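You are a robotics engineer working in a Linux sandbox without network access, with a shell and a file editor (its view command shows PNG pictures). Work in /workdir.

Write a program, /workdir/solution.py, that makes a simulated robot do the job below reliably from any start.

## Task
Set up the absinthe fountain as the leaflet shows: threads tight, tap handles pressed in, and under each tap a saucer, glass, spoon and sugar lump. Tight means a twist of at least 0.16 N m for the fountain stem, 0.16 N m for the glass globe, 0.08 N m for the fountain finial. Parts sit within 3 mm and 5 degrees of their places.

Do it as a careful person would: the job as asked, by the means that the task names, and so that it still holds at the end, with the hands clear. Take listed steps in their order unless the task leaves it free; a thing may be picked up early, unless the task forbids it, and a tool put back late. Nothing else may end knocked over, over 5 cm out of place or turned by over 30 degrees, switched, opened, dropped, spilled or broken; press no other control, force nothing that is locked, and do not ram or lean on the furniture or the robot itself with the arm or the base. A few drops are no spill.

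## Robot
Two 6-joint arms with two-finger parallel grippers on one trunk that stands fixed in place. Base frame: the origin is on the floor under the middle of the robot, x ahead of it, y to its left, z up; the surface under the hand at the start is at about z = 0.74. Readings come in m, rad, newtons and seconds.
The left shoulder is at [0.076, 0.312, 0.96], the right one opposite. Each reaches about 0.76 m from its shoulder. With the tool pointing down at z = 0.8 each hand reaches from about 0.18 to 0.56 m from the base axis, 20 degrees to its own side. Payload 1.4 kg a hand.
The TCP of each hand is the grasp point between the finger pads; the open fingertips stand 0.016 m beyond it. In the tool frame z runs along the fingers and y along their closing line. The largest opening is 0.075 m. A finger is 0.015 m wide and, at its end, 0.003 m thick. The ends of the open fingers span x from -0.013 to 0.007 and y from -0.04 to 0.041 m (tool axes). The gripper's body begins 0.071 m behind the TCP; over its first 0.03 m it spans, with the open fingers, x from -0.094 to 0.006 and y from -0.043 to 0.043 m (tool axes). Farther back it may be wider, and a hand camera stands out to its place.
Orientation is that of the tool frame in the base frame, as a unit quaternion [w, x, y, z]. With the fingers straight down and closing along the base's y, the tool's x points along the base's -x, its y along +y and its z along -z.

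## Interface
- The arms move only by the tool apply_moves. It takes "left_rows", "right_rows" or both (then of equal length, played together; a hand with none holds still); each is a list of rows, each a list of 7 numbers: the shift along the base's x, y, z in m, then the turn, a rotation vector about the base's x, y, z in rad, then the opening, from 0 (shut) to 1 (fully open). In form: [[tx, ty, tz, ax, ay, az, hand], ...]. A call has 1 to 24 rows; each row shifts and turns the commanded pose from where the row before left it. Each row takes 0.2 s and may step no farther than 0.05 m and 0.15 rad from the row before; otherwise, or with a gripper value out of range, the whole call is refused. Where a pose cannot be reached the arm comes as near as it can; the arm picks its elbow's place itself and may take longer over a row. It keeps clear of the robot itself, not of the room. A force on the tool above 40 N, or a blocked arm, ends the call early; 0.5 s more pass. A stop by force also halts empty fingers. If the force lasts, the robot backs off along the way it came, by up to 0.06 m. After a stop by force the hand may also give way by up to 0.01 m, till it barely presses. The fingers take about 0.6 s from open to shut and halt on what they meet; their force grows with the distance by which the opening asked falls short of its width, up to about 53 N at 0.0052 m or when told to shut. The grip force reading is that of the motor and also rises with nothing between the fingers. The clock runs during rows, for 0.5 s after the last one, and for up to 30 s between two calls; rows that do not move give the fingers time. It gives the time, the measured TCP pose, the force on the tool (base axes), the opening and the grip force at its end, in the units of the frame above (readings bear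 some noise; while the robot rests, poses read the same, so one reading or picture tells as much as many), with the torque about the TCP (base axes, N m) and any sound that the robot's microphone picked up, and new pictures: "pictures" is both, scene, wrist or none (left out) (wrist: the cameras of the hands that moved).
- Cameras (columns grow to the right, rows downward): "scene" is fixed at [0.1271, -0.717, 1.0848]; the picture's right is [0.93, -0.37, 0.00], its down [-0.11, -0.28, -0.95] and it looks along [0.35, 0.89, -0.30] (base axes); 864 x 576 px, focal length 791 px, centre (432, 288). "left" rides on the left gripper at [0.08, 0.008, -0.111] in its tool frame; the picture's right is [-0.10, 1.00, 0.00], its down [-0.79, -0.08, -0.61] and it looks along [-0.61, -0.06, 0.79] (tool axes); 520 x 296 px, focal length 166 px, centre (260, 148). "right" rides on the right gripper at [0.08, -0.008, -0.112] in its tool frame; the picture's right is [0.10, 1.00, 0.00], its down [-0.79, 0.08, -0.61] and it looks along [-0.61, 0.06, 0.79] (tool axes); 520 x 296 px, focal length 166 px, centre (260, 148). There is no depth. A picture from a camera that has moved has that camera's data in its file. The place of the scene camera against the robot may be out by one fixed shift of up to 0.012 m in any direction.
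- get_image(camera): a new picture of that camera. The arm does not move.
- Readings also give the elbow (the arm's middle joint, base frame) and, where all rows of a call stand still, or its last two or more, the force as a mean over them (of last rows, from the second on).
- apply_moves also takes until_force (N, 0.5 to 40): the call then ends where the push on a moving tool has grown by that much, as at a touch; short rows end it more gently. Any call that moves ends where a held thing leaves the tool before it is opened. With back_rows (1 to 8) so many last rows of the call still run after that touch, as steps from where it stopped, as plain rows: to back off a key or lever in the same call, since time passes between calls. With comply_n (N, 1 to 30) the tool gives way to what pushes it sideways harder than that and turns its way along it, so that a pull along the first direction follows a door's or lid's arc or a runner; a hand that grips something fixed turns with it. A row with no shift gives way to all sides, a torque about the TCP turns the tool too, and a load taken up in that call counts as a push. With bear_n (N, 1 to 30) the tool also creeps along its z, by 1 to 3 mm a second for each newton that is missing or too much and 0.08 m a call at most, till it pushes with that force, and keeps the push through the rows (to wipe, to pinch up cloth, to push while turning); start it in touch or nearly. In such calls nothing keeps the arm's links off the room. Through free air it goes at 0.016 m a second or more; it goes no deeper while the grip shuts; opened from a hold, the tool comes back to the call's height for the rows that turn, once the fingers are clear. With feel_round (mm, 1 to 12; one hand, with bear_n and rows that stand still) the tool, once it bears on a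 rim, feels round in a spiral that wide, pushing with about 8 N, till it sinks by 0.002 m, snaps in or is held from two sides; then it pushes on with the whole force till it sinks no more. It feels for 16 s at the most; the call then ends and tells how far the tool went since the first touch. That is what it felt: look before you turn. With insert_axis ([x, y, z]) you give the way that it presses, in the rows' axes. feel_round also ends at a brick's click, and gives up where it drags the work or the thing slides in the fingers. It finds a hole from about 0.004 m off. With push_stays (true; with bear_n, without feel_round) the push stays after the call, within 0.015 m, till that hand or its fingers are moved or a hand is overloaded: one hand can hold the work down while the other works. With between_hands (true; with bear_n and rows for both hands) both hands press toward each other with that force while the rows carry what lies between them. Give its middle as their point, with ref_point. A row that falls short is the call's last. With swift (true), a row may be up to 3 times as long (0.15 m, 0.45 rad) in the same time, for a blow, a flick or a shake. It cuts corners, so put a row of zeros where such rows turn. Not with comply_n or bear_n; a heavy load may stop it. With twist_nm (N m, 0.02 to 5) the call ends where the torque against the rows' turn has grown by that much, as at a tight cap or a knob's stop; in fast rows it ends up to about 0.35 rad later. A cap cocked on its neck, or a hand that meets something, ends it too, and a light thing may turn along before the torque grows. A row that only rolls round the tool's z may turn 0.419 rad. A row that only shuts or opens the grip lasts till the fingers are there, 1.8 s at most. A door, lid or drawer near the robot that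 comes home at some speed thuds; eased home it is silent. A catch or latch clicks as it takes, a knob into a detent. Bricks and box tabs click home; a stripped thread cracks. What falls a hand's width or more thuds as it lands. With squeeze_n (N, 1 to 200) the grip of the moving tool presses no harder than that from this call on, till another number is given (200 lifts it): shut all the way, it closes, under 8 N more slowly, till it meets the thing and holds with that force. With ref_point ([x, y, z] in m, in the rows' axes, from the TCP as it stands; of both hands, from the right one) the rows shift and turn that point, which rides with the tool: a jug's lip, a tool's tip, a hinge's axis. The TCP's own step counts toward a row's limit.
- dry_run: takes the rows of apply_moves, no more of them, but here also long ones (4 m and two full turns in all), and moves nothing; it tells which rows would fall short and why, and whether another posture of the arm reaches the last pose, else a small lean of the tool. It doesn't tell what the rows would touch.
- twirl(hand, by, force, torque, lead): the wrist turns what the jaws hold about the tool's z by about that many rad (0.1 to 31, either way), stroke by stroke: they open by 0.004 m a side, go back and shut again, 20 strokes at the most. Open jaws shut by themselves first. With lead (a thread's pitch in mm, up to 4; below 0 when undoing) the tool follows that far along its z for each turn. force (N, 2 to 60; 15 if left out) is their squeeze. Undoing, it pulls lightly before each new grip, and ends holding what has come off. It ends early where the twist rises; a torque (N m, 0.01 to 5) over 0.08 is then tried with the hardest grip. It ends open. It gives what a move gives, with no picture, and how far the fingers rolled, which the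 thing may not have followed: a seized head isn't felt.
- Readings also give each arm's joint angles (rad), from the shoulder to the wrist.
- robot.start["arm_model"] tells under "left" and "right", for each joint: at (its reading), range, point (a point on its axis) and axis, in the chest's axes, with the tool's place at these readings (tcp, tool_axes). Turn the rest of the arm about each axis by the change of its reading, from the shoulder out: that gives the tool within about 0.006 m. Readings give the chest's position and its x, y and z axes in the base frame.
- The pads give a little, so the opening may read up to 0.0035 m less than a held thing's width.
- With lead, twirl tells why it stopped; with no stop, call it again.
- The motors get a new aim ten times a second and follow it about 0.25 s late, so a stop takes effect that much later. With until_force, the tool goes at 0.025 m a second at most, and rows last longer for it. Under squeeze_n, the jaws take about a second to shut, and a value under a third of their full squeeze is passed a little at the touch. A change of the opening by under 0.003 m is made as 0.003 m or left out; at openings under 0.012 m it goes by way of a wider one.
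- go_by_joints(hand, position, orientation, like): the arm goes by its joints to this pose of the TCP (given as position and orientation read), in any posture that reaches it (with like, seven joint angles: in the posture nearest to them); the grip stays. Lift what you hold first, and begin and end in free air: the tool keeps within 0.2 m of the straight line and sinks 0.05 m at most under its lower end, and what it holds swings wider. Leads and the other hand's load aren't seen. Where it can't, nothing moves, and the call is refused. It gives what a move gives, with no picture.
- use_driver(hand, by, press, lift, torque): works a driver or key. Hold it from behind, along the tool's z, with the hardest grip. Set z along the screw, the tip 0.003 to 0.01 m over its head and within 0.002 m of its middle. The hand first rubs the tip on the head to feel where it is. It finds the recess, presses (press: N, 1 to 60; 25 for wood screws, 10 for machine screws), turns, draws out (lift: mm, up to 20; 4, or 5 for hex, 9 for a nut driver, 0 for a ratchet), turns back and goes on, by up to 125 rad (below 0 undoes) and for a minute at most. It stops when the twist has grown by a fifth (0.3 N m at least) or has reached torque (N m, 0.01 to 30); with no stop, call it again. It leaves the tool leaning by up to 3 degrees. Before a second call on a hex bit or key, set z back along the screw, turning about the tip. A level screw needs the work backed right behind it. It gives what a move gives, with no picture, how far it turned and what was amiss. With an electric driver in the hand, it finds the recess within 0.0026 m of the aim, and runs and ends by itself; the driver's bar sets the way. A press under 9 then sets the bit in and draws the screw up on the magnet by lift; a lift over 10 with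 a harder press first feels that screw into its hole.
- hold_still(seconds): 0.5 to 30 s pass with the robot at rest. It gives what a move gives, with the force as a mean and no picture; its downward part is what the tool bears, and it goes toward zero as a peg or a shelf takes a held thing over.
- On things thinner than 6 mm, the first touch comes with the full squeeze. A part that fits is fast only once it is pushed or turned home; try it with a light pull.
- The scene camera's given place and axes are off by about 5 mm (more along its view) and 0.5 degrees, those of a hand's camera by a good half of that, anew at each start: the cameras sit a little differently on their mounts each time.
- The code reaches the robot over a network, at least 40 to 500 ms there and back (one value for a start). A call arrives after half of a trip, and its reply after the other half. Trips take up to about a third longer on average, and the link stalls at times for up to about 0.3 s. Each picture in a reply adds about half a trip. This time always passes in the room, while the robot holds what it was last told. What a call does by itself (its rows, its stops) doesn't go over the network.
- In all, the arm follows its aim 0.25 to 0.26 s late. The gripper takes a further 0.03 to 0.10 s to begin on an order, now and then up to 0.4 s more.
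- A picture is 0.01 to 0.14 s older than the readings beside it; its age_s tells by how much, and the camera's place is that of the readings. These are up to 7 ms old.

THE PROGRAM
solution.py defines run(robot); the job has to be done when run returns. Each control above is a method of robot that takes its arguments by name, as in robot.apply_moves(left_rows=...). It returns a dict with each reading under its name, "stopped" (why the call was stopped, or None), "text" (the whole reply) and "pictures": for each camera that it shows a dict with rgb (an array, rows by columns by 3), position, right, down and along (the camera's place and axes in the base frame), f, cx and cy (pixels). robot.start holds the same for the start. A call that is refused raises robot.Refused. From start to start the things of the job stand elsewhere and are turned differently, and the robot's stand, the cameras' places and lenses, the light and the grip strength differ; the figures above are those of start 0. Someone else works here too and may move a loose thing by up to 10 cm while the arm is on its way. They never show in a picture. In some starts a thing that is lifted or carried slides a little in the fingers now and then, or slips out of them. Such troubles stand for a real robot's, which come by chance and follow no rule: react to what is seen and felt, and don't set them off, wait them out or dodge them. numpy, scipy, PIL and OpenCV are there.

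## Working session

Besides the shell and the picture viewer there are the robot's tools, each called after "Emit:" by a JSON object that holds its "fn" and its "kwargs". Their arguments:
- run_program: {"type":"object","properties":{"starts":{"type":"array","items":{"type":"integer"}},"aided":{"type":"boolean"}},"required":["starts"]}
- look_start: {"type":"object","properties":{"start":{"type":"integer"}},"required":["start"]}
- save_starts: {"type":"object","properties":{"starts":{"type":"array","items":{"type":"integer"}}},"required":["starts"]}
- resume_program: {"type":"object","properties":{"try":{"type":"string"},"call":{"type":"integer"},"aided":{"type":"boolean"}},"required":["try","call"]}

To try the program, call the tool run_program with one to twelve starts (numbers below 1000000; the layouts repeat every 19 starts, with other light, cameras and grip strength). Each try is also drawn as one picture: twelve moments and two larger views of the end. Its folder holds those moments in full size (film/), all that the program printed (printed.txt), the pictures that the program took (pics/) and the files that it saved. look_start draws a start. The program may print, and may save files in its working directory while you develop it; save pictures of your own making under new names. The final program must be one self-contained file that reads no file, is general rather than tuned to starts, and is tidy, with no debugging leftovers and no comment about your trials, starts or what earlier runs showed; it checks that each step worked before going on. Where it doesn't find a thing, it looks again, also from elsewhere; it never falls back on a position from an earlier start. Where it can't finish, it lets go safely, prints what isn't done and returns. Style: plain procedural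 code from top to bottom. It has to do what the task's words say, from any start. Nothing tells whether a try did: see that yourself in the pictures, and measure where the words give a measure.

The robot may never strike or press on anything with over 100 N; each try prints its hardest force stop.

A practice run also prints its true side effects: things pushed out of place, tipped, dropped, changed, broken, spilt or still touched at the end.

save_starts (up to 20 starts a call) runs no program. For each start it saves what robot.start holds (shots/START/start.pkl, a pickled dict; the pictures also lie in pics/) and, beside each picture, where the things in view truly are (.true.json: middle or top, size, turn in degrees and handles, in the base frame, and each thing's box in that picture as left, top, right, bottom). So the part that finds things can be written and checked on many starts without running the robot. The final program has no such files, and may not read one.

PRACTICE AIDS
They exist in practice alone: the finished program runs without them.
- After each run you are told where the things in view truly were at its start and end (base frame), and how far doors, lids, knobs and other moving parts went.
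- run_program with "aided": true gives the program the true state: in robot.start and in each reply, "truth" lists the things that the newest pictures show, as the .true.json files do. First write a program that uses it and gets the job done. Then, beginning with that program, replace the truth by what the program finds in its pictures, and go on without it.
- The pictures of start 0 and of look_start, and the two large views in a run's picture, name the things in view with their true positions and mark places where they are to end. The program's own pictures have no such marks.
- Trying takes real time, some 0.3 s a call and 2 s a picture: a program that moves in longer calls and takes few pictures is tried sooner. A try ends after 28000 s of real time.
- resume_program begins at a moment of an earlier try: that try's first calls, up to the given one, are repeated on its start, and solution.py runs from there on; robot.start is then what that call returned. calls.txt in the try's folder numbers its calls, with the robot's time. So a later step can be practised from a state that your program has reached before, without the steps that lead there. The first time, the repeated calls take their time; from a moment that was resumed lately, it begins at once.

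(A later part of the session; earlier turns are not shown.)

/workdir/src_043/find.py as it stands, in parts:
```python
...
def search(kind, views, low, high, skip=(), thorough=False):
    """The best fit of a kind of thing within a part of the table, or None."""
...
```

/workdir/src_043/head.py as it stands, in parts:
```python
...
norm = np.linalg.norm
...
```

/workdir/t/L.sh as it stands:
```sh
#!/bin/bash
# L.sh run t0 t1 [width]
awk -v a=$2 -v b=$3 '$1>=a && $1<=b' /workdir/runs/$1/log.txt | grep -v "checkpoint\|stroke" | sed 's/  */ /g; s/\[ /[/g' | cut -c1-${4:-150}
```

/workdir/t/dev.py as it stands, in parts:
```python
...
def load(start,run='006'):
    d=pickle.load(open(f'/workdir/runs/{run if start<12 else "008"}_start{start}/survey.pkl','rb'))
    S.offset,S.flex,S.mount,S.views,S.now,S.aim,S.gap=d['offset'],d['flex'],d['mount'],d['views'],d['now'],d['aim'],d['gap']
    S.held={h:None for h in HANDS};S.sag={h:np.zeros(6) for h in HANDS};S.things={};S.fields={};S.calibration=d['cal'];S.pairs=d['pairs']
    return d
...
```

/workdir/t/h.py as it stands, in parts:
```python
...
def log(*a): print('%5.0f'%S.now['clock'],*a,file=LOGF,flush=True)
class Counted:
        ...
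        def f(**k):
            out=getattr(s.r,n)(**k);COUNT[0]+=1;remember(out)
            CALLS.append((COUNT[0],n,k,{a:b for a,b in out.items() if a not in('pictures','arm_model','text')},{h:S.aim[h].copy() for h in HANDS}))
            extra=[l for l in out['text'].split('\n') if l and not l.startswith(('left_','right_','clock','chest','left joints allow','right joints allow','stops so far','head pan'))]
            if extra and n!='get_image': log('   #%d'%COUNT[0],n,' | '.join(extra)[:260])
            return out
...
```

```bash
cd /workdir; cat t/tt.py; cat > t/fz.py <<'E'
import sys,re,glob,pickle,numpy as np
for run in sorted(sum([glob.glob(f'runs/{r}_start*') for r in sys.argv[1:]],[])):
    L=open(run+'/log.txt').read().split('\n')
    try: C=pickle.load(open(run+'/calls.pkl','rb'))
    except Exception: continue
    H=[(c[3]['clock'],t) for c in C for t in (c[3].get('truth') or []) if t['name'].endswith('lid') and 'clock' in c[3]]
    F=[(c[3]['clock'],t) for c in C for t in (c[3].get('truth') or []) if t['name'].endswith('finial') and 'clock' in c[3]]
    for i,l in enumerate(L):
        if 'tighten finial' in l:
            t0=float(l.split()[0]);st=[]
            for m in L[i+1:]:
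                if '=====' in m or 'TROUBLE' in m or 'checkpoint' in m: break
                if ' stroke' in m: st.append(m)
            if not st: continue
            t1=float(st[-1].split()[0])
            h=[t for c,t in H if t0-5<=c<=t1+5];f=[t for c,t in F if t0-5<=c<=t1+5]
            y=np.degrees(np.unwrap(np.radians([t['yaw'] for t in h]))) if h else [0]
            P=np.array([t['centre'][:2] for t in h])*1000 if h else np.zeros((1,2))
            fz=np.mean([float(re.search(r'F\[(.*?)\]',s).group(1).split()[2]) for s in st])
            print(run[5:],l.split('finial')[1].strip().split()[0],l.split(']')[1],'n',len(st),'Fz %.0f'%fz,'at',P[0].astype(int),'moved %.0f'%np.linalg.norm(P-P[0],axis=1).max(),'spun %.0f'%(y[-1]-y[0]),'dz',(f[-1]['centre'][2]-h[-1]['centre'][2])*1000//1 if f and h else '','|',st[-1].split('stroke')[1].split('[')[0][-30:],'|',m[6:40] if 'TROUBLE' in m else '')
E
python3 t/fz.py 041 042 043 044 | cut -c1-190
```

```text
import sys,pickle
run,kind=sys.argv[1:3];a=float(sys.argv[3]) if len(sys.argv)>3 else 0;b=float(sys.argv[4]) if len(sys.argv)>4 else 1e9
last={}
for c in pickle.load(open(f'/workdir/runs/{run}/calls.pkl','rb')):
    o=c[3];clock=o.get('clock',clock if 'clock' in dir() else 0)
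    for t in o.get('truth') or []:
        if kind in t['name']:
            s=(tuple(round(x*1000) for x in t['centre']),t.get('yaw'),t.get('tilt'))
            if s not in last and a<=clock<=b: print(c[0],'%.0f'%clock,t['name'],*s)
            last[s]=1
042_start36 left  18 pitch 80 n 13 Fz 18 at [457 -18] moved 9 spun -25 dz 27.0 | 0.05 0.02 0.04 0.10 0.16 0.18  | 
042_start37 left  18 pitch 78 n 13 Fz 18 at [360 -27] moved 9 spun -30 dz 27.0 | 0.04 0.04 0.05 0.11 0.18 0.17  | 
042_start48 right  18 pitch 78 n 13 Fz 19 at [ 531 -264] moved 13 spun -32 dz 27.0 | 0.05 0.04 0.03 0.12 0.16 0.18  | 
043_start28 left  18 pitch 79 n 13 Fz 17 at [472 -15] moved 7 spun -29 dz 27.0 | 0.06 0.03 0.04 0.09 0.15 0.14  | 
043_start40 right  18 pitch 77 n 16 Fz 16 at [ 530 -150] moved 46 spun -443 dz 27.0 |  0.11 0.04 0.06 0.17  | 
043_start52 right  18 pitch 77 n 13 Fz 18 at [390 -53] moved 8 spun -38 dz 27.0 | 0.07 0.03 0.05 0.12 0.15 0.17  | 
043_start53 right  18 pitch 74 n 13 Fz 19 at [489 -96] moved 6 spun -22 dz 27.0 | 0.01 0.02 0.05 0.07 0.16 0.16  | 
043_start54 right  18 pitch 70 n 14 Fz 18 at [490 -88] moved 14 spun -81 dz 27.0 |  0.17 0.15  | 
043_start55 right  18 pitch 84 n 13 Fz 18 at [457 -18] moved 10 spun -33 dz 27.0 | 0.05 0.04 0.03 0.08 0.16 0.16  | 
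043_start69 right  18 pitch 79 n 13 Fz 19 at [ 529 -241] moved 11 spun -37 dz 27.0 | 0.02 0.02 0.05 0.09 0.16 0.14  | 
044_start38 right  17 pitch 61 n 1 Fz 8 at [501 -24] moved 2 spun -2 dz 31.0 | .05 0.05 0.01 0.04 0.04 -0.03  | TROUBLE a pose is out of the right
044_start38 right  16 pitch 57 n 8 Fz 13 at [499 -25] moved 22 spun -320 dz 29.0 | 0.03 0.05 0.08 0.06 0.04 0.04  | TROUBLE a pose is out of the right
044_start38 right  14 pitch 59 n 6 Fz 13 at [502 -13] moved 17 spun -78 dz 28.0 | 06 0.03 0.04 0.04 -0.02 -0.05  | TROUBLE a pose is out of the right
044_start38 left  15 pitch 59 n 4 Fz 12 at [503  -4] moved 10 spun -109 dz 27.0 | 0.08 0.12 0.08 0.10 0.12 0.01  | TROUBLE a pose is out of the left 
044_start38 left  14 pitch 61 n 9 Fz 12 at [512  -6] moved 25 spun -1152 dz 27.0 | 0.08 0.07 0.09 0.10 0.10 0.06  | TROUBLE a pose is out of the left 
044_start39 right  18 pitch 80 n 13 Fz 18 at [482 -31] moved 5 spun -33 dz 26.0 | 0.04 0.03 0.07 0.06 0.20 0.20  | 
044_start40 right  18 pitch 78 n 14 Fz 16 at [ 529 -150] moved 8 spun -65 dz 27.0 |  0.10 0.19  | 
044_start41 right  18 pitch 78 n 13 Fz 19 at [ 537 -277] moved 10 spun -35 dz 27.0 | .01 -0.02 0.03 0.11 0.14 0.14  | 
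044_start43 right  18 pitch 75 n 16 Fz 19 at [493 -24] moved 57 spun -545 dz 27.0 | 0.02 0.06 0.10 0.13 0.16 0.15  | TROUBLE the finial did not come ti
044_start43 right  18 pitch 75 n 1 Fz 18 at [451 -55] moved 3 spun -53 dz 26.0 |  0.14 0.17 0.15  | 
044_start44 right  18 pitch 80 n 13 Fz 17 at [ 489 -145] moved 10 spun -35 dz 27.0 | 0.04 0.04 0.05 0.11 0.19 0.18  | 
044_start45 right  18 pitch 77 n 13 Fz 19 at [403 -87] moved 4 spun -37 dz 27.0 | 0.03 0.02 0.05 0.13 0.14 0.22  | 
044_start46 left  18 pitch 77 n 13 Fz 19 at [418  -5] moved 6 spun -15 dz 27.0 | 04 -0.04 -0.02 0.05 0.14 0.18  | 
044_start51 right  18 pitch 76 n 13 Fz 18 at [345  23] moved 4 spun -37 dz 27.0 | 0.07 0.02 0.05 0.10 0.15 0.19  | 
044_start52 left  18 pitch 84 n 13 Fz 17 at [390 -52] moved 18 spun -32 dz 27.0 | 0.03 0.03 0.06 0.08 0.15 0.19  | 
044_start68 right  18 pitch 76 n 14 Fz 18 at [ 514 -110] moved 5 spun -52 dz 26.0 |  0.10 0.15  | 
```

```bash
cd /workdir; cat > t/fy.py <<'E'
import sys,re,glob,pickle,numpy as np
run='runs/'+sys.argv[1];a,b=map(float,sys.argv[2:4])
C=pickle.load(open(run+'/calls.pkl','rb'))
for c in C:
    o=c[3]
    if 'clock' in o and a<=o['clock']<=b:
        T={t['name'].split()[-1]:t for t in o.get('truth') or []}
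        h='left' if 'left_rows' in c[2] else 'right'
        if 'lid' in T and 'finial' in T:
            print(c[0],'%.0f'%o['clock'],'lid',T['lid']['yaw'],T['lid'].get('tilt'),'fin',T['finial']['yaw'],'rel',(T['finial']['yaw']-T['lid']['yaw'])%360,'Mz',o[h+'_moment'][2],'F',o[h+'_force'],'gap %.1f'%(o[h+'_finger_gap']*1000),o[h+'_grip_force'])
E
grep -n "tighten finial\|checkpoint finial" runs/044_start4[35]/log.txt runs/044_start39/log.txt; cat runs/044_start45/printed.txt | tail -30 | cut -c1-300; ls runs/044_start45
```

```text
runs/044_start43/log.txt:297: 1995 checkpoint finial_started call 1112 cpu 90
runs/044_start43/log.txt:298: 1995 ===== tighten finial right c3.8 [ 0.  0. 16.] 18 pitch 75
runs/044_start43/log.txt:318: 2700 checkpoint finial_started_1494 call 1494 cpu 93
runs/044_start43/log.txt:319: 2700 ===== tighten finial right c3.8 [ 0.  0. 16.] 18 pitch 75
runs/044_start43/log.txt:324: 2745 checkpoint finial call 1524 cpu 94
runs/044_start45/log.txt:256: 1796 checkpoint finial_started call 990 cpu 94
runs/044_start45/log.txt:257: 1796 ===== tighten finial right c3.7 [ 0.   0.  16.7] 18 pitch 77
runs/044_start45/log.txt:274: 2283 checkpoint finial call 1216 cpu 96
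runs/044_start39/log.txt:343: 2359 checkpoint finial_started call 1474 cpu 102
runs/044_start39/log.txt:344: 2359 ===== tighten finial right c3.7 [ 0.   0.  18.1] 18 pitch 80
runs/044_start39/log.txt:361: 2819 checkpoint finial call 1699 cpu 105
The fountain is set up.
calls.pkl
calls.txt
cp_bar.pkl
cp_end.pkl
cp_finial.pkl
cp_finial_started.pkl
cp_glass1.pkl
cp_glass2.pkl
cp_globe.pkl
cp_globe_started.pkl
cp_guard.pkl
cp_handle1.pkl
cp_handle2.pkl
cp_handle2_2005.pkl
cp_lid.pkl
cp_saucer1.pkl
cp_saucer2.pkl
cp_spoon1.pkl
cp_spoon2.pkl
cp_stem.pkl
cp_stem_started.pkl
cp_sugar1.pkl
cp_sugar2.pkl
cp_washer.pkl
film
film.png
fits
log.txt
ov
pics
printed.txt
solution.py
```

```bash
cd /workdir; python3 t/fy.py 044_start45 2215 2290; echo; python3 t/fy.py 044_start43 2420 2500; echo;  python3 t/fy.py 044_start43 2690 2750;echo; python3 t/fy.py 044_start38 2310 2400
```

```text
1183 2216 lid -86.0 0 fin 157.0 rel 243.0 Mz 0.03 F [0.7, 0.1, 17.6] gap 20.6 44.4
1184 2218 lid -86.0 0 fin 137.0 rel 223.0 Mz 0.05 F [0.9, 0.5, 18.6] gap 20.5 44.7
1185 2220 lid -86.0 0 fin 117.0 rel 203.0 Mz 0.01 F [-0.4, 0.2, 18.8] gap 20.5 43.6
1186 2222 lid -86.0 0 fin 98.0 rel 184.0 Mz 0.03 F [0.0, -0.5, 19.8] gap 20.5 44.3
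1187 2224 lid -86.0 0 fin 78.0 rel 164.0 Mz 0.06 F [-0.7, -0.5, 18.1] gap 20.5 43.7
1188 2226 lid -86.0 0 fin 58.0 rel 144.0 Mz 0.04 F [-0.7, 0.4, 18.6] gap 20.5 43.9
1189 2228 lid -86.0 0 fin 48.0 rel 134.0 Mz 0.05 F [-0.9, -2.2, 19.5] gap 20.5 44.7
1190 2231 lid -86.0 0 fin 48.0 rel 134.0 Mz -0.06 F [2.9, 1.8, 0.2] gap 20.5 44.0
1191 2233 lid -86.0 0 fin 48.0 rel 134.0 Mz 0.0 F [1.7, 1.5, 0.6] gap 43.5 0.1
1192 2237 lid -86.0 0 fin 48.0 rel 134.0 Mz -0.02 F [1.6, 1.3, -0.2] gap 43.5 0.1
1193 2240 lid -86.0 0 fin 48.0 rel 134.0 Mz -0.02 F [1.8, 1.5, -0.5] gap 43.5 0.2
1194 2242 lid -86.0 0 fin 48.0 rel 134.0 Mz -0.03 F [-0.4, 0.1, 0.5] gap 20.3 44.0
1195 2245 lid -86.0 0 fin 28.0 rel 114.0 Mz 0.05 F [-1.3, -1.2, 19.2] gap 20.3 43.6
1196 2247 lid -86.0 0 fin 8.0 rel 94.0 Mz 0.08 F [0.5, 0.3, 20.2] gap 20.3 43.7
1197 2248 lid -86.0 0 fin 8.0 rel 94.0 Mz 0.03 F [-0.6, -0.4, 19.7] gap 20.3 43.7
1198 2249 lid -86.0 0 fin 8.0 rel 94.0 Mz 0.04 F [0.1, 0.0, 19.2] gap 20.3 44.0
1199 2251 lid -86.0 0 fin -12.0 rel 74.0 Mz 0.03 F [-1.3, -1.6, 19.5] gap 20.3 43.6
1200 2253 lid -86.0 0 fin -32.0 rel 54.0 Mz 0.02 F [-1.0, -0.3, 17.4] gap 20.3 42.7
1201 2255 lid -86.0 0 fin -52.0 rel 34.0 Mz 0.05 F [-0.4, -0.9, 18.9] gap 20.3 43.7
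1202 2257 lid -86.0 0 fin -71.0 rel 15.0 Mz 0.19 F [0.5, 1.3, 19.2] gap 20.3 43.5
1203 2258 lid -86.0 0 fin -71.0 rel 15.0 Mz 0.13 F [1.0, 0.5, 19.6] gap 20.3 42.8
1204 2259 lid -86.0 0 fin -71.0 rel 15.0 Mz 0.08 F [1.5, 0.5, 19.3] gap 20.3 43.8
1205 2261 lid -100.0 0 fin -91.0 rel 9.0 Mz 0.13 F [-0.5, -1.0, 19.1] gap 20.3 43.4
1206 2262 lid -100.0 0 fin -91.0 rel 9.0 Mz 0.15 F [-0.3, -1.0, 19.0] gap 20.3 44.1
1207 2264 lid -100.0 0 fin -91.0 rel 9.0 Mz 0.13 F [0.5, -0.7, 19.1] gap 20.3 43.8
1208 2266 lid -119.0 0 fin -110.0 rel 9.0 Mz 0.26 F [0.2, 0.0, 19.6] gap 20.3 43.1
1209 2267 lid -119.0 0 fin -110.0 rel 9.0 Mz 0.21 F [-0.8, -0.6, 19.5] gap 20.3 43.3
1210 2268 lid -119.0 0 fin -110.0 rel 9.0 Mz 0.18 F [-0.1, -0.2, 20.0] gap 20.3 43.5
1211 2270 lid -121.0 0 fin -111.0 rel 10.0 Mz 0.0 F [-1.1, 0.1, -1.0] gap 20.3 43.5
1212 2272 lid -121.0 0 fin -112.0 rel 9.0 Mz 0.01 F [-0.9, 0.4, -0.5] gap 43.4 0.0
1213 2276 lid -121.0 0 fin -112.0 rel 9.0 Mz -0.01 F [-0.2, -0.2, -0.2] gap 43.4 0.0
1214 2280 lid -121.0 0 fin -112.0 rel 9.0 Mz -0.02 F [-1.7, -1.4, -0.1] gap 43.4 0.1
1215 2281 lid -121.0 0 fin -112.0 rel 9.0 Mz -0.01 F [-1.6, 0.5, 0.0] gap 43.4 0.2
1216 2283 lid -121.0 0 fin -112.0 rel 9.0 Mz 0.02 F [0.1, -0.6, -0.6] gap 43.4 0.0
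1217 2288 lid -121.0 0 fin -112.0 rel 9.0 Mz 0.03 F [0.9, -0.3, -0.5] gap 43.4 0.0
1218 2290 lid -121.0 0 fin -112.0 rel 9.0 Mz 0.0 F [1.7, 0.3, -0.4] gap 43.4 0.1

1338 2422 lid -22.0 0 fin 25.0 rel 47.0 Mz -0.01 F [4.2, 2.5, 0.6] gap 20.5 45.1
1339 2424 lid -22.0 0 fin 25.0 rel 47.0 Mz 0.01 F [-0.2, 0.1, 0.0] gap 43.5 0.2
1340 2428 lid -21.0 0 fin 27.0 rel 48.0 Mz -0.03 F [-2.2, -1.3, -0.2] gap 43.5 0.1
1341 2432 lid -21.0 0 fin 27.0 rel 48.0 Mz -0.02 F [-1.3, 0.1, -0.1] gap 43.5 0.1
1342 2434 lid -20.0 0 fin 26.0 rel 46.0 Mz -0.04 F [1.0, 1.1, 2.2] gap 20.5 44.6
1343 2436 lid -27.0 0 fin 7.0 rel 34.0 Mz 0.06 F [1.9, 0.7, 17.2] gap 20.5 44.5
1344 2437 lid -27.0 0 fin 7.0 rel 34.0 Mz 0.07 F [2.8, 2.1, 18.3] gap 20.5 44.2
1345 2438 lid -27.0 0 fin 7.0 rel 34.0 Mz 0.1 F [1.9, 1.2, 18.0] gap 20.5 44.6
1346 2440 lid -37.0 0 fin -13.0 rel 24.0 Mz 0.08 F [1.3, 0.1, 16.6] gap 20.5 44.5
1347 2441 lid -37.0 0 fin -13.0 rel 24.0 Mz 0.06 F [1.5, 0.5, 16.2] gap 20.5 45.2
1348 2442 lid -37.0 0 fin -13.0 rel 24.0 Mz 0.06 F [1.0, -0.4, 17.5] gap 20.5 44.6
1349 2444 lid -44.0 0 fin -33.0 rel 11.0 Mz 0.08 F [0.3, -0.3, 16.8] gap 20.5 44.7
1350 2445 lid -44.0 0 fin -33.0 rel 11.0 Mz 0.05 F [1.2, -1.3, 16.5] gap 20.5 44.8
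1351 2446 lid -44.0 0 fin -33.0 rel 11.0 Mz 0.05 F [1.3, -0.1, 16.8] gap 20.5 44.6
1352 2448 lid -48.0 0 fin -53.0 rel 355.0 Mz 0.08 F [0.7, -0.9, 17.5] gap 20.5 44.5
1353 2450 lid -48.0 0 fin -53.0 rel 355.0 Mz 0.08 F [1.0, -1.3, 17.5] gap 20.5 44.8
1354 2450 lid -48.0 0 fin -53.0 rel 355.0 Mz 0.09 F [0.4, -1.9, 17.0] gap 20.5 45.2
1355 2453 lid -59.0 0 fin -73.0 rel 346.0 Mz 0.09 F [-0.6, -3.4, 18.1] gap 20.5 44.9
1356 2454 lid -59.0 0 fin -73.0 rel 346.0 Mz 0.08 F [0.6, -3.1, 16.9] gap 20.5 44.8
1357 2455 lid -59.0 0 fin -73.0 rel 346.0 Mz 0.09 F [-0.3, -3.1, 16.9] gap 20.5 44.6
1358 2457 lid -65.0 0 fin -93.0 rel 332.0 Mz 0.05 F [-0.8, -4.6, 17.3] gap 20.5 44.7
1359 2458 lid -65.0 0 fin -93.0 rel 332.0 Mz 0.03 F [-1.3, -3.9, 17.6] gap 20.5 44.4
1360 2459 lid -65.0 0 fin -93.0 rel 332.0 Mz 0.04 F [-0.1, -3.5, 17.7] gap 20.5 45.0
1361 2461 lid -76.0 0 fin -113.0 rel 323.0 Mz 0.06 F [-2.7, -3.2, 18.0] gap 20.5 44.5
1362 2462 lid -76.0 0 fin -113.0 rel 323.0 Mz 0.06 F [-1.9, -2.6, 18.7] gap 20.5 44.5
1363 2463 lid -76.0 0 fin -113.0 rel 323.0 Mz 0.08 F [-2.7, -2.5, 18.7] gap 20.5 44.9
1364 2465 lid -81.0 1 fin -133.0 rel 308.0 Mz 0.02 F [-2.1, -2.7, 18.5] gap 20.8 45.5
1365 2467 lid -85.0 1 fin -143.0 rel 302.0 Mz 0.04 F [-1.6, -1.6, 20.7] gap 20.8 45.1
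1366 2468 lid -85.0 1 fin -143.0 rel 302.0 Mz 0.05 F [-1.5, -1.9, 20.8] gap 20.8 45.5
1367 2469 lid -85.0 1 fin -143.0 rel 302.0 Mz 0.02 F [-1.9, -1.4, 20.6] gap 20.8 45.1
1368 2472 lid -85.0 2 fin -143.0 rel 302.0 Mz 0.0 F [-2.5, -1.9, 1.6] gap 20.8 44.7
1369 2473 lid -86.0 0 fin -143.0 rel 303.0 Mz 0.02 F [0.1, -0.4, 0.2] gap 43.8 0.1
1370 2477 lid -84.0 0 fin -142.0 rel 302.0 Mz -0.02 F [-0.7, 0.4, 0.0] gap 43.8 0.1
1371 2481 lid -84.0 0 fin -142.0 rel 302.0 Mz -0.06 F [3.7, 2.4, -0.3] gap 43.8 0.1
1372 2483 lid -83.0 1 fin -141.0 rel 302.0 Mz -0.01 F [0.6, 0.8, 1.1] gap 20.2 44.6
1373 2485 lid -88.0 0 fin -161.0 rel 287.0 Mz 0.1 F [3.4, 1.9, 18.6] gap 20.2 44.1
1374 2486 lid -88.0 0 fin -161.0 rel 287.0 Mz 0.02 F [1.8, 0.7, 17.7] gap 20.2 44.2
1375 2488 lid -88.0 0 fin -161.0 rel 287.0 Mz 0.04 F [1.3, -0.4, 17.8] gap 20.2 44.1
1376 2490 lid -97.0 0 fin 179.0 rel 276.0 Mz 0.09 F [0.2, -1.2, 18.8] gap 20.2 44.1
1377 2491 lid -97.0 0 fin 179.0 rel 276.0 Mz 0.02 F [2.1, 0.5, 18.5] gap 20.2 44.4
1378 2492 lid -97.0 0 fin 179.0 rel 276.0 Mz 0.04 F [2.1, 0.8, 17.5] gap 20.2 44.4
1379 2494 lid -100.0 0 fin 159.0 rel 259.0 Mz 0.04 F [1.3, -0.7, 17.1] gap 20.2 44.3
1380 2496 lid -103.0 0 fin 139.0 rel 242.0 Mz 0.08 F [1.6, -0.9, 17.4] gap 20.2 44.1
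1381 2497 lid -103.0 0 fin 139.0 rel 242.0 Mz 0.06 F [2.1, -0.8, 17.9] gap 20.2 44.0
1382 2498 lid -103.0 0 fin 139.0 rel 242.0 Mz 0.07 F [1.5, -0.3, 18.0] gap 20.2 43.9
1383 2500 lid -109.0 0 fin 119.0 rel 228.0 Mz 0.07 F [-0.5, -2.5, 17.8] gap 20.2 44.6

1491 2693 lid 69.0 0 fin 96.0 rel 27.0 Mz -0.04 F [2.0, 1.5, -0.1] gap 43.8 0.0
1492 2697 lid 69.0 0 fin 96.0 rel 27.0 Mz 0.0 F [-2.5, -0.9, -0.6] gap 43.5 0.0
1493 2698 lid 69.0 0 fin 96.0 rel 27.0 Mz 0.0 F [-0.8, -0.9, 0.3] gap 43.5 0.1
1494 2700 lid 69.0 0 fin 96.0 rel 27.0 Mz -0.02 F [-5.9, -2.2, -0.7] gap 43.5 0.1
1495 2702 lid 69.0 0 fin 96.0 rel 27.0 Mz 0.02 F [1.7, 1.9, -0.1] gap 43.5 0.1
1496 2703 lid 69.0 0 fin 96.0 rel 27.0 Mz 0.03 F [0.7, 1.0, -0.4] gap 43.5 0.0
1498 2706 lid 69.0 0 fin 96.0 rel 27.0 Mz -0.01 F [-0.1, 0.5, 0.7] gap 43.5 0.1
1499 2707 lid 69.0 0 fin 96.0 rel 27.0 Mz 0.05 F [0.2, 0.2, 0.4] gap 43.5 0.1
1501 2708 lid 69.0 0 fin 96.0 rel 27.0 Mz 0.03 F [-0.9, -0.2, 0.2] gap 43.5 0.0
1502 2710 lid 69.0 0 fin 96.0 rel 27.0 Mz -0.01 F [-2.0, 0.6, -0.4] gap 43.5 0.0
1503 2712 lid 69.0 0 fin 96.0 rel 27.0 Mz 0.03 F [2.0, -0.3, 0.0] gap 43.5 0.1
1504 2713 lid 69.0 0 fin 96.0 rel 27.0 Mz -0.01 F [0.8, 0.0, -0.4] gap 43.5 0.0
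1505 2714 lid 69.0 0 fin 96.0 rel 27.0 Mz 0.02 F [1.3, 0.8, -1.6] gap 43.5 0.1
1506 2716 lid 69.0 0 fin 96.0 rel 27.0 Mz 0.02 F [-1.1, -0.9, -0.2] gap 43.5 0.1
1508 2717 lid 69.0 0 fin 96.0 rel 27.0 Mz 0.03 F [0.3, 0.3, 0.5] gap 43.5 0.1
1509 2719 lid 69.0 0 fin 96.0 rel 27.0 Mz -0.01 F [0.2, 0.3, -0.4] gap 43.5 0.0
1510 2721 lid 69.0 0 fin 96.0 rel 27.0 Mz 0.05 F [0.7, 0.3, 0.2] gap 20.5 44.3
1511 2723 lid 57.0 0 fin 84.0 rel 27.0 Mz 0.15 F [0.8, 0.0, 17.5] gap 20.5 43.6
1512 2724 lid 57.0 0 fin 84.0 rel 27.0 Mz 0.13 F [0.1, 0.4, 18.1] gap 20.5 44.2
1513 2725 lid 57.0 0 fin 84.0 rel 27.0 Mz 0.13 F [0.0, -0.1, 17.6] gap 20.5 43.9
1514 2727 lid 38.0 0 fin 65.0 rel 27.0 Mz 0.17 F [0.2, -0.9, 18.1] gap 20.5 44.3
1515 2728 lid 38.0 0 fin 65.0 rel 27.0 Mz 0.17 F [0.1, -0.2, 18.5] gap 20.5 43.4
1516 2729 lid 38.0 0 fin 65.0 rel 27.0 Mz 0.17 F [0.6, -0.3, 18.6] gap 20.5 44.2
1517 2731 lid 18.0 0 fin 45.0 rel 27.0 Mz 0.19 F [0.7, 0.6, 17.7] gap 20.5 44.7
1518 2732 lid 18.0 0 fin 45.0 rel 27.0 Mz 0.15 F [0.4, 1.3, 18.0] gap 20.5 43.9
1519 2733 lid 18.0 0 fin 45.0 rel 27.0 Mz 0.11 F [0.8, -0.6, 17.7] gap 20.5 43.9
1520 2737 lid 16.0 1 fin 43.0 rel 27.0 Mz -0.01 F [4.0, 2.7, 0.2] gap 20.5 43.9
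1521 2738 lid 16.0 0 fin 43.0 rel 27.0 Mz 0.04 F [-0.1, 0.3, -0.4] gap 43.5 0.1
1522 2741 lid 16.0 0 fin 43.0 rel 27.0 Mz -0.04 F [-2.7, -1.8, 0.4] gap 43.5 0.0
1523 2743 lid 16.0 0 fin 43.0 rel 27.0 Mz 0.01 F [-0.2, 0.3, 0.6] gap 43.5 0.0
1524 2745 lid 16.0 0 fin 43.0 rel 27.0 Mz -0.01 F [-1.1, 0.3, -1.5] gap 43.5 0.1

1409 2311 lid -130.0 0 fin 142.0 rel 272.0 Mz 0.08 F [-0.7, -0.1, 12.7] gap 20.7 42.0
1410 2312 lid -130.0 0 fin 142.0 rel 272.0 Mz 0.08 F [-0.3, -1.0, 12.6] gap 20.7 42.3
1411 2313 lid -130.0 0 fin 142.0 rel 272.0 Mz 0.06 F [1.3, -1.6, 11.2] gap 20.7 41.6
1412 2314 lid -144.0 0 fin 122.0 rel 266.0 Mz 0.11 F [0.3, -0.4, 11.2] gap 20.7 41.7
1413 2315 lid -144.0 0 fin 122.0 rel 266.0 Mz 0.07 F [-1.6, 0.5, 11.6] gap 20.7 42.2
1414 2316 lid -144.0 0 fin 122.0 rel 266.0 Mz 0.07 F [-0.4, -0.6, 12.3] gap 20.7 41.8
1415 2318 lid -162.0 0 fin 102.0 rel 264.0 Mz 0.14 F [2.2, -1.0, 11.2] gap 20.7 42.8
1416 2319 lid -162.0 0 fin 102.0 rel 264.0 Mz 0.12 F [0.2, -0.4, 11.6] gap 20.7 41.6
1417 2320 lid -162.0 0 fin 102.0 rel 264.0 Mz 0.09 F [-0.4, -0.8, 11.6] gap 20.7 41.9
1418 2322 lid 180.0 0 fin 82.0 rel 262.0 Mz 0.12 F [2.4, -1.0, 10.5] gap 20.7 41.9
1419 2322 lid 180.0 0 fin 82.0 rel 262.0 Mz 0.07 F [1.9, 0.0, 10.7] gap 20.7 41.7
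1420 2323 lid 180.0 0 fin 82.0 rel 262.0 Mz 0.05 F [-0.2, 0.2, 11.3] gap 20.7 41.9
1421 2325 lid 161.0 0 fin 62.0 rel 261.0 Mz 0.1 F [-1.3, -0.4, 11.1] gap 20.7 42.2
1422 2326 lid 161.0 0 fin 62.0 rel 261.0 Mz 0.09 F [-1.0, 1.5, 10.1] gap 20.7 42.1
1423 2327 lid 161.0 0 fin 62.0 rel 261.0 Mz 0.08 F [-1.2, 0.2, 10.1] gap 20.7 41.7
1424 2328 lid 141.0 0 fin 43.0 rel 262.0 Mz 0.16 F [-1.4, 0.4, 10.3] gap 20.7 41.4
1425 2329 lid 141.0 0 fin 43.0 rel 262.0 Mz 0.1 F [-0.2, 0.7, 9.8] gap 20.7 42.1
1426 2330 lid 141.0 0 fin 43.0 rel 262.0 Mz 0.07 F [-1.4, 0.9, 9.4] gap 20.7 41.9
1427 2332 lid 122.0 0 fin 22.0 rel 260.0 Mz 0.03 F [2.5, -1.2, 12.1] gap 20.7 42.2
1428 2335 lid 121.0 0 fin 22.0 rel 261.0 Mz -0.01 F [-1.7, 0.7, -0.7] gap 20.7 41.6
1429 2336 lid 121.0 0 fin 22.0 rel 261.0 Mz -0.04 F [-1.3, 0.5, 0.3] gap 43.7 0.0
1430 2343 lid 121.0 0 fin 22.0 rel 261.0 Mz 0.0 F [1.0, -0.6, 1.3] gap 43.7 0.1
1431 2348 lid 121.0 0 fin 22.0 rel 261.0 Mz -0.03 F [1.4, 0.5, 1.7] gap 43.7 0.0
1432 2353 lid 121.0 0 fin 22.0 rel 261.0 Mz -0.03 F [2.9, 1.2, 0.7] gap 43.4 0.1
1433 2354 lid 121.0 0 fin 22.0 rel 261.0 Mz -0.01 F [0.9, 0.5, 1.6] gap 43.4 0.1
1435 2355 lid 121.0 0 fin 22.0 rel 261.0 Mz 0.03 F [-2.1, 0.2, -0.6] gap 43.4 0.0
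1436 2356 lid 121.0 0 fin 22.0 rel 261.0 Mz 0.03 F [-6.8, -2.5, -1.3] gap 43.4 0.1
1438 2361 lid 121.0 0 fin 22.0 rel 261.0 Mz -0.07 F [2.2, -0.3, 1.1] gap 43.4 0.2
1439 2366 lid 121.0 0 fin 22.0 rel 261.0 Mz -0.02 F [-1.2, 1.6, 0.7] gap 43.7 0.0
1440 2367 lid 121.0 0 fin 22.0 rel 261.0 Mz 0.03 F [-1.2, 0.6, -0.9] gap 43.7 0.0
1442 2372 lid 121.0 0 fin 22.0 rel 261.0 Mz -0.05 F [-1.6, 1.3, -4.1] gap 43.7 0.1
1443 2377 lid 121.0 0 fin 22.0 rel 261.0 Mz -0.02 F [2.1, -1.1, 1.6] gap 43.7 0.0
1444 2378 lid 121.0 0 fin 22.0 rel 261.0 Mz -0.04 F [0.2, -0.3, 0.4] gap 43.7 0.0
1446 2382 lid 121.0 0 fin 22.0 rel 261.0 Mz -0.03 F [5.3, -5.9, 1.1] gap 43.7 0.0
1447 2383 lid 121.0 0 fin 22.0 rel 261.0 Mz -0.01 F [0.3, 0.1, 0.5] gap 43.7 0.0
1449 2389 lid 121.0 0 fin 22.0 rel 261.0 Mz 0.03 F [1.2, 0.1, 0.9] gap 43.7 0.1
1450 2393 lid 121.0 0 fin 22.0 rel 261.0 Mz -0.02 F [0.9, 0.4, 0.2] gap 43.7 0.1
1451 2394 lid 121.0 0 fin 22.0 rel 261.0 Mz -0.04 F [-0.3, 0.0, 0.3] gap 43.7 0.2
1453 2399 lid 121.0 0 fin 22.0 rel 261.0 Mz -0.02 F [-0.2, 1.8, -1.8] gap 43.7 0.1
```

```bash
cd /workdir; sed -n 298,324p runs/044_start43/log.txt | sed 's/  */ /g; s/\[ /[/g' | cut -c1-170; sed -n 257,273p runs/044_start45/log.txt | sed 's/  */ /g; s/\[ /[/g' | cut -c1-170 | tail -8; python3 t/tt.py 044_start43 lid 2420 2530 | awk '{print $2,$5,$6,$8,$9}' | tr '\n' ';'
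```

```text
 1995 ===== tighten finial right c3.8 [0. 0. 16.] 18 pitch 75
 2013 [200] place lid d[-0.8 2.8 0.4] r[0.1 0.1 0.1] sup [65] [79]
 2020 [201] place lid d[-0.1 0.5 0.2] r[0.2 0.1 0.2] sup [64 65] [80 81]
 2045 stroke 0.06 0.06 0.04 0.04 0.01 0.05 0.06 0.04 0.01 [0.3 -1.4 -3. ] F[-0.3 -0.3 16.9] M[-0.08, -0.07, 0.01] gap 20.2 grip 42
 2078 stroke 0.04 0.06 0.02 0.07 0.00 0.05 0.01 -0.01 0.04 [-0.1 -1.2 -2.7] F[-3.7 -2.1 16.7] M[-0.04, -0.09, 0.02] gap 20.5 grip 42
 2116 stroke 0.03 0.04 0.02 0.05 0.05 0.06 0.03 0.06 0.05 [0. -2.5 -2.7] F[0.3 0.1 17. ] M[-0.28, 0.26, 0.03] gap 20.5 grip 44
 2161 stroke 0.06 0.05 0.10 0.12 0.13 0.06 0.06 0.10 0.11 [-19.4 -7.9 -0.6] F[-2.4 -1.9 18.6] M[0.33, -0.14, 0.05] gap 20.2 grip 41
 2196 stroke -0.02 0.04 0.01 0.04 0.06 0.07 0.06 0.04 0.07 [-0.5 -4.2 -0.8] F[1.3 0.4 18.1] M[-0.14, 0.33, 0.07] gap 20.5 grip 44
 2237 stroke 0.03 0.06 0.04 0.09 0.07 0.06 0.07 0.09 0.04 [-9.4 -3.9 -0.2] F[-0.9 -1.1 19.5] M[0.4, -0.18, 0.02] gap 20.5 grip 45
 2289 stroke 0.06 0.06 0.09 0.09 0.12 0.10 0.09 0.10 0.06 [-11. -4.8 0.3] F[-1.5 -1.6 18.7] M[0.28, -0.29, 0.02] gap 20.5 grip 45
 2326 stroke 0.03 0.05 0.01 0.04 0.01 0.02 0.06 -0.01 0.04 [1.5 -2.5 1.2] F[-2.5 -2. 19.6] M[-0.04, -0.18, 0.03] gap 20.8 grip 44
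 2366 stroke 0.03 0.03 0.03 0.02 0.07 0.07 0.07 0.06 0.06 [-0.5 -1.9 0.3] F[-0.1 -0.4 17. ] M[-0.25, 0.27, 0.06] gap 20.5 grip 45
 2419 stroke 0.05 0.07 0.07 0.09 0.11 0.10 0.10 0.10 0.07 [-2.5 -5.8 0.6] F[-1.3 -2.2 19.1] M[0.09, -0.03, 0.05] gap 20.5 grip 45
 2469 stroke 0.09 0.08 0.07 0.10 0.11 0.08 0.10 0.06 0.07 [-12.9 -4.5 0.6] F[-1.9 -1.2 19.8] M[0.37, -0.23, 0.02] gap 20.8 grip 45
 2514 stroke 0.06 0.06 0.05 0.09 0.08 0.10 0.09 0.06 0.06 [-11.6 -4.8 1. ] F[-1.9 -1.9 20.5] M[0.41, -0.31, 0.03] gap 20.2 grip 44
 2557 stroke 0.03 0.04 0.09 0.12 0.11 0.07 0.12 0.05 0.05 [-7.2 -2.5 0.1] F[-1.8 -1.4 19.9] M[0.27, -0.31, 0.04] gap 20.5 grip 44
 2604 stroke 0.07 0.06 0.05 0.10 0.11 0.14 0.08 0.05 0.11 [-12.7 -2.5 0.9] F[-1.9 -1.6 20.5] M[0.37, -0.3, 0.09] gap 20.5 grip 57
 2642 stroke 0.05 0.02 0.04 0.05 0.07 0.04 0.05 0.06 0.07 [-0.7 0.8 0.1] F[-0.2 -0. 19.4] M[-0.09, -0.03, 0.04] gap 20.2 grip 57
 2684 stroke 0.03 0.01 0.04 0.02 0.06 0.10 0.13 0.16 0.15 [2. -5. 0.3] F[-1.1 -1.2 19.7] M[0.02, -0.13, 0.12] gap 20.5 grip 56
 2700 TROUBLE the finial did not come tight
 2700 checkpoint finial_started_1494 call 1494 cpu 93
 2700 ===== tighten finial right c3.8 [0. 0. 16.] 18 pitch 75
 2703 [202] place lid d[-0.8 -0.6 -0. ] r[0.1 0.1 0.1] sup [64] [89]
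 2707 [203] place lid d[-0.2 1. 0.2] r[-0.2 0.2 0.1] sup [65 66] [90 77]
 2716 [204] place lid d[0. 0.3 0.1] r[-0.1 0.2 0.1] sup [65 67 66] [87 81 81]
 2733 stroke 0.14 0.17 0.15 [2.6 1. -0.1] F[0.2 0.3 18. ] M[0.04, -0.08, 0.11] gap 20.5 grip 44
 2745 checkpoint finial call 1524 cpu 94
 2022 stroke -0.01 0.03 0.03 0.06 0.05 0.02 0.07 0.02 -0.05 [1. -0.1 -0.2] F[-0.5 -0.8 19.8] M[0.11, -0.23, -0.06] gap 20.6 grip 45
 2054 stroke 0.00 0.05 -0.00 0.05 0.01 0.06 0.05 0.04 0.04 [0.4 0.4 -0.2] F[0.3 0.8 19.6] M[-0.12, -0.01, 0.04] gap 20.3 grip 44
 2089 stroke 0.02 0.05 0.04 0.02 0.06 0.01 0.05 0.04 0.06 [0.7 0.3 -0.1] F[0.3 -0.3 19.4] M[-0.09, 0.09, 0.06] gap 20.6 grip 44
 2125 stroke 0.00 0.03 0.05 0.04 -0.01 0.01 0.03 0.04 0.04 [0.1 0.2 -0.5] F[0.2 0.5 17.9] M[-0.15, 0.01, 0.04] gap 20.6 grip 44
 2162 stroke 0.00 0.02 -0.00 0.05 0.05 0.06 0.02 0.04 0.03 [0.4 -0.1 -1.3] F[-1. -1. 18.5] M[0.06, -0.21, -0.02] gap 20.3 grip 44
 2195 stroke 0.01 0.05 0.03 0.05 0.01 0.02 0.06 0.06 0.01 [0.5 -0.1 -1.6] F[-0.9 0.4 19.6] M[0.05, -0.24, 0.01] gap 20.6 grip 44
 2228 stroke 0.03 0.06 0.03 0.05 0.01 0.03 0.06 0.04 0.06 [0.9 -0.1 -1.1] F[-0.9 -2.2 19.5] M[0.05, -0.12, 0.05] gap 20.5 grip 45
 2268 stroke 0.06 0.04 0.05 0.03 0.02 0.05 0.13 0.14 0.22 [0.3 0.6 -0.9] F[-0.2 -0.2 18.9] M[-0.01, -0.08, 0.18] gap 20.3 grip 44
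2422 (474, -42, -22.0 0;2424 (474, -42, -22.0 0;2428 (474, -42, -21.0 0;2434 (474, -42, -20.0 0;2436 (475, -45, -27.0 0;2440 (476, -49, -37.0 0;2444 (475, -51, -44.0 0;2445 (475, -51, -44.0 0;2448 (475, -53, -48.0 0;2453 (472, -54, -59.0 0;2457 (470, -55, -65.0 0;2461 (466, -53, -76.0 0;2465 (464, -52, -81.0 1;2467 (462, -51, -85.0 1;2468 (463, -51, -85.0 1;2469 (463, -50, -85.0 1;2472 (468, -47, -85.0 2;2473 (468, -47, -86.0 0;2477 (469, -47, -84.0 0;2483 (469, -47, -83.0 1;2485 (469, -49, -88.0 0;2488 (469, -49, -88.0 0;2490 (469, -53, -97.0 0;2494 (469, -54, -100.0 0;2496 (468, -55, -103.0 0;2497 (468, -55, -103.0 0;2500 (466, -56, -109.0 0;2504 (465, -56, -113.0 0;2508 (459, -55, -129.0 0;2512 (457, -53, -134.0 1;2514 (455, -51, -140.0 1;2517 (462, -48, -141.0 1;2519 (462, -48, -141.0 0;2522 (462, -48, -140.0 0;2528 (461, -48, -140.0 0;
```

```bash
cd /workdir; t/L.sh 044_start42 560 1420 165 | grep -v " dab\| at [0-9]" | head -110; python3 t/tt.py 044_start42 washer 0 1500
```

```text
 578 turned [3.6 0.3 2.1] F[1.8 -1. 5.6] M[-0.14, 0.25, 0.0] gap 30.9 grip 54
 581 pulled [3.2 2.7 -0.7] F[1.9 1.9 -5.3] M[0.22, 0.37, 0.0] gap 30.8 grip 54
 583 handed [3.3 0.3 1.3] F[0.5 -0.3 1.9] M[-0.03, 0.14, 0.07] gap 30.8 grip 54
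 587 ===== tighten stem left c4.4 [0. 0. 98.6] 16 pitch 28
 597 [31] place stem d[0.1 0.2 0.4] r[0.1 0.1 0. ] sup [52] [193]
 600 [32] place stem d[1.7 1.9 0.8] r[0. 0.1 0. ] sup [54 57] [194 202]
 604 [33] place stem d[0.1 -0.2 0. ] r[-0. 0. 0.] sup [53 57 52] [194 200 176]
 911 [34] inspect stem d[0.7 -0.5 -0.8] r[-0.6 0.3 0. ] sup [59] [201]
 911 [35] inspect plinth d[2.1 0.3 0.4] r[0.1 0.1 -0.3] sup [47] [189]
 911 off [1.5 2.6 0. ] 0.8 deg
 933 [36] inspect stem d[0.8 -1. -0.1] r[0.1 -0.1 -0. ] sup [58 69 54 52] [205 244 219 182]
 933 [38] inspect plinth d[2.8 0.8 0.5] r[0.2 0. -0.2] sup [45 56 60 58] [199 177 211 87]
 933 off [0. 0.2 0.7] 0.0 deg
 933 TRUE stem par [0. 0.] nom [0. 0.] z 124 yaw -23 tilt 0
 933 ===== bar right c0.7 at [0. 0. 11.9] w35/57 p39/39 to [458.6 164.1 962.3] final
 946 [40] place bar d[-0.6 -0.1 -0. ] r[0. -0. 0.] sup [53] [192]
 949 [41] place bar d[0.2 -1.3 0.6] r[0.1 -0. 0.3] sup [51 47] [199 209]
 955 [42] place bar d[-0. -0.3 0.2] r[0. 0. -0.1] sup [51 48 42] [194 218 180]
 960 shut, expected 35.2 F[0.2 0.9 -0.2] M[0.03, -0.04, -0.01] gap 35.5 grip 32
 963 [43] hold bar d[0.3 0.7 1.2] r[0.6 -0.1 0.4] sup [27] [185]
 981 [44] hold bar d[-1.5 -0.2 -1. ] r[-0.1 -2.3 0.5] sup [16 41] [181 123]
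 981 [45] align bar d[0.3 0.1 0.6] r[-0.1 -1.7 0.4] sup [18 47] [179 115]
 981 [47] align stem d[3.6 -1.8 1.2] r[-0. 0.1 -0. ] sup [44 63] [134 142]
 995 [49] align bar d[-0.2 0. -0.1] r[0. -0.6 0.3] sup [18 47] [189 111]
 995 [51] align stem d[-0.8 0.8 0.9] r[0. 0. -0.] sup [44 65] [160 134]
 1071 TROUBLE the bar did not go in
 1079 [53] hold bar d[0.8 0.1 0.5] r[0. -0.4 0.2] sup [18 45] [188 96]
 1079 [54] align bar d[-0.2 -0. 0.2] r[-0.1 -0.2 -0. ] sup [17 46] [197 96]
 1079 [56] align stem d[0.1 1.1 0.9] r[0. 0.1 -0. ] sup [45 66] [165 213]
 1090 [58] align bar d[-0.9 -0.2 -1.4] r[0.3 0.8 -0. ] sup [15 48] [183 90]
 1090 [60] align stem d[-0.9 -0.9 -0.4] r[0. 0. -0.] sup [47 66] [162 207]
 1164 handed [-0.8 0.5 0.7] F[-1.5 -1.3 -0.5] M[0.04, -0.02, 0.01] gap 35.0 grip 29
 1169 [62] inspect bar d[0.4 0.1 0.6] r[0.6 -0.6 -2. ] sup [9 25] [182 129]
 1169 [64] inspect stem d[0.1 0.1 -0.8] r[-0. 0. -0.] sup [44 70] [127 195]
 1169 off [1.8 2.7 1.4] 2.2 deg
 1187 [66] inspect bar d[-2.2 -2. -0.3] r[2.3 -0.4 -2.9] sup [13 42 19 20 43] [184 140 189 139 211]
 1187 [68] inspect stem d[-0.1 0.2 -0.8] r[-0.1 -0.1 0. ] sup [42 70 43 33 54] [128 194 76 95 86]
 1187 off [-0.1 0.2 0.4] 3.7 deg
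 1187 [70] inspect bar d[0.3 -0.9 -1. ] r[-0. -0.4 -0.5] sup [43 58 44 58 60] [181 132 184 159 199]
 1187 [72] inspect stem d[-0.2 0.3 -0.7] r[-0.1 -0.1 0. ] sup [42 69 44 34 55] [127 196 80 99 83]
 1187 off [0.3 -0.5 -0.3] 13.8 deg
 1187 TRUE bar par [0. 0.] nom [0. 0.] z 219 yaw -14 tilt 0
 1187 TROUBLE the bar sits off its place
 1187 ===== bar right c0.3 at [0. 0. 10.3] w35/57 p27/27 to [461.3 163.2 964.8] final
 1195 [74] place bar d[0.8 -1.6 -0.6] r[-0.1 0. -0.5] sup [33] [190]
 1198 [75] place bar d[1.5 3.6 -1.1] r[-0.2 0. -0.5] sup [32 37] [162 162]
 1202 [76] place bar d[-0.7 -0.9 0.1] r[-0.1 -0. 0.1] sup [32 36 37] [178 163 205]
 1211 shut, expected 35.2 F[0.6 0.7 -0.3] M[-0.03, 0.0, 0.03] gap 35.2 grip 32
 1215 [77] hold bar d[-0.8 -0.6 -1.7] r[-1. -0.7 -0.3] sup [42] [198]
 1220 [78] hold bar d[0.5 0.3 0. ] r[-0.1 0.3 -0.1] sup [38 49] [197 154]
 1220 [79] align bar d[0.1 0.2 -0.1] r[-0.1 0. -0. ] sup [37 50] [207 151]
 1220 [81] align stem d[1.8 0.4 -1.2] r[0.2 0. -0. ] sup [36 62] [125 130]
 1226 [83] align bar d[0.1 0.1 -0.2] r[-0. -0.1 -0. ] sup [38 56] [200 153]
 1226 [85] align stem d[-0.8 0.7 -0.3] r[0.1 -0. -0. ] sup [36 63] [128 134]
 1252 handed [-0.1 -0.5 0.8] F[1.7 1.2 -1.6] M[-0.05, 0.07, 0.02] gap 35.2 grip 33
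 1258 [87] inspect bar d[0.9 0.5 -0.2] r[-0.2 0. 0.1] sup [36 60] [176 180]
 1258 [89] inspect stem d[0. 0.3 -0.1] r[0. 0.1 0. ] sup [38 73] [87 92]
 1258 off [-0.4 0. -0.2] 0.3 deg
 1258 TRUE bar par [0. -1.] nom [0. -1.] z 219 yaw 0 tilt 0
 1258 ===== washer left c3.1 at [0. 0. 1.5] w32/54 p69/70 to [462.2 163.2 986.7] final
 1271 [91] place washer d[-1.8 0.1 -0.2] r[-0. -0. -0.] sup [11] [69]
 1271 TROUBLE the washer is not where it was
 1294 [92] found 1.12 washer d[-0. -0.4 -1.7] r[0.1 0. 0. ] sup [64 79 66 94] [19 11 17 10]
 1294 TROUBLE the washer cannot be gripped
 1327 [93] found 0.95 washer d[0. -0.7 -2. ] r[0. 0.1 0. ] sup [41 52 68 89] [9 20 18 13]
 1327 TROUBLE the washer cannot be gripped
 1401 [94] found 1.07 washer d[-0.7 -1.5 -0.5] r[0. 0. -0.] sup [73 69] [13 25]
 1401 TROUBLE the washer cannot be gripped
1 3 rubber washer (315, 440, 757) -53.0 0
257 469 rubber washer (321, 434, 741) -8.0 180
```

```bash
cd /workdir; t/L.sh 044_start42 190 560 165 | grep -v " dab\| at [0-9]" | head -60; python3 t/tt.py 044_start42 stand 0 1500;  python3 t/tt.py 044_start42 stem 0 500 | head -30; python3 t/tt.py 044_start42 spoon 0 1500
```

```text
 314 [0] found 0.25 handle 2 d[-0.6 -1.5 0.6] r[0.7 -0.3 20.5] sup [28 31 27 26 26] [41 86 36 17 11]
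 314 ===== glass 2 left c1.5 at [0. 0. 89.7] w64/75 p14/14 to [476.4 605.6 735.6] stop
 353 [1] place glass 2 d[-0.7 -0.2 -1. ] r[0.1 -0. 0.1] sup [102] [85]
 356 [2] place glass 2 d[0.8 1.6 -0.2] r[0.2 0.1 0.3] sup [102 51] [86 156]
 361 [3] place glass 2 d[0.1 0.3 0.1] r[-0. 0. -0.] sup [100 52 42] [86 158 172]
 363 shut, expected 63.7 F[-0.7 -0.1 0.8] M[-0.06, -0.02, -0.03] gap 61.4 grip 36
 367 [4] hold glass 2 d[-2.3 -0.3 -0.3] r[0.1 -0.1 -0.3] sup [20] [153]
 367 [5] hold again glass 2 d[-0.1 -0.8 0.1] r[0.1 -0. -0.5] sup [36] [144]
 372 [6] hold glass 2 d[0.5 0. 0.8] r[-0. -0.8 0.3] sup [28] [146]
 372 [7] neighbour glass 1 d[0. -0.4 -0.3] r[-0.1 -0. -0. ] sup [12] [127]
 375 TROUBLE the glass 1 has been moved
 396 [8] found 0.45 glass 1 d[1.1 8.8 -2.7] r[0.1 -0. 0. ] sup [49 42 39 46] [82 104 71 81]
 407 [9] hold glass 2 d[-0.4 0.2 -0.7] r[-0. 0.3 0.1] sup [32] [147]
 414 handed [-0.3 -1.5 -1.4] F[-0.3 0.8 -1. ] M[0.02, 0.05, -0.01] gap 61.4 grip 36
 418 [10] place glass 2 d[-0.1 -0.4 -1. ] r[0.2 0.2 0. ] sup [45] [125]
 418 ===== stem left c2.5 at [0. 0. 96.1] w31/45 p65/16 to [354.8 484.2 736.8] stop
 427 [11] place stem d[-1.5 1.8 0.4] r[-0.1 0. 0.7] sup [61] [151]
 430 [12] place stem d[-0.3 0.1 0.6] r[-0.1 0. 0.1] sup [61 61] [151 157]
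 437 [13] place stem d[0.6 -0.4 0.1] r[-0.9 0.2 -0.4] sup [60 61 46] [146 154 124]
 443 shut, expected 30.9 F[-0.9 -0.7 0.7] M[0.01, 0.01, 0.03] gap 30.3 grip 54
 449 [14] hold stem d[-2.2 1. -7.3] r[-0.1 -3.3 -0.4] sup [38] [156]
 462 [15] hold stem d[-0.7 1. 0. ] r[-0.1 -0.1 -0.5] sup [36] [155]
 467 handed [1.4 -1.7 3.5] F[0.2 0.2 1.8] M[0.06, -0.11, -0.04] gap 30.0 grip 54
 472 [16] place stem d[-1.9 1.3 -0.4] r[-0.1 -0.1 0. ] sup [8] [220]
 472 TROUBLE the stem is not where it was
 501 [17] found 0.78 stem d[-0.7 -3.4 -1.9] r[-0.3 -0.5 2.1] sup [55 58 52 50] [181 220 190 133]
 501 ===== stem left c1.9 at [0. 0. 81.1] w31/45 p66/22 to [458.1 164.3 758.7] final
 508 [18] place stem d[-1.2 0.5 0.1] r[-0.3 -0.6 0. ] sup [39] [229]
 511 [19] place stem d[0. -0.1 -0.1] r[0.1 0.2 0.3] sup [39 42] [229 203]
 519 [20] place stem d[0. -0. -0.3] r[0.2 0.4 -0.1] sup [38 40 52] [229 205 187]
 526 shut, expected 30.8 F[2.1 0. -0. ] M[0.01, 0.01, 0.03] gap 30.9 grip 54
 529 [21] hold stem d[0.1 -0.5 -0.7] r[0.1 0.1 -0.2] sup [62] [174]
 545 [22] hold stem d[0.3 0. -1.7] r[0.1 1. -0.2] sup [58 46] [173 94]
 545 [23] align stem d[0. 0. -0.7] r[0. 0.2 -0.1] sup [58 46] [176 91]
 545 [25] align plinth d[-1.9 0.2 -1.2] r[0. 0.1 0.2] sup [47 54] [139 187]
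 550 [27] align stem d[-0.2 -0.1 0.1] r[0. -0.5 -0. ] sup [57 54] [173 106]
 550 [29] align plinth d[-0.1 -0.1 -0.2] r[-0. 0. 0.1] sup [47 55] [184 193]
1 3 fountain stem (628, 450, 760) -100.0 91
245 443 fountain stem (628, 450, 760) -113.0 91
246 448 fountain stem (546, 451, 789) -94.0 108
249 454 fountain stem (384, 612, 1084) -75.0 136
250 458 fountain stem (342, 552, 952) -45.0 100
251 462 fountain stem (347, 483, 889) 117.0 22
254 464 fountain stem (346, 483, 861) 117.0 22
255 466 fountain stem (346, 483, 860) 117.0 21
256 467 fountain stem (348, 485, 860) 118.0 22
257 469 fountain stem (419, 409, 758) -106.0 92
1 3 absinthe spoon (455, 553, 753) -178.0 0
1 3 absinthe spoon (458, 473, 753) -178.0 0
257 469 absinthe spoon (452, 470, 753) 174.0 0
```

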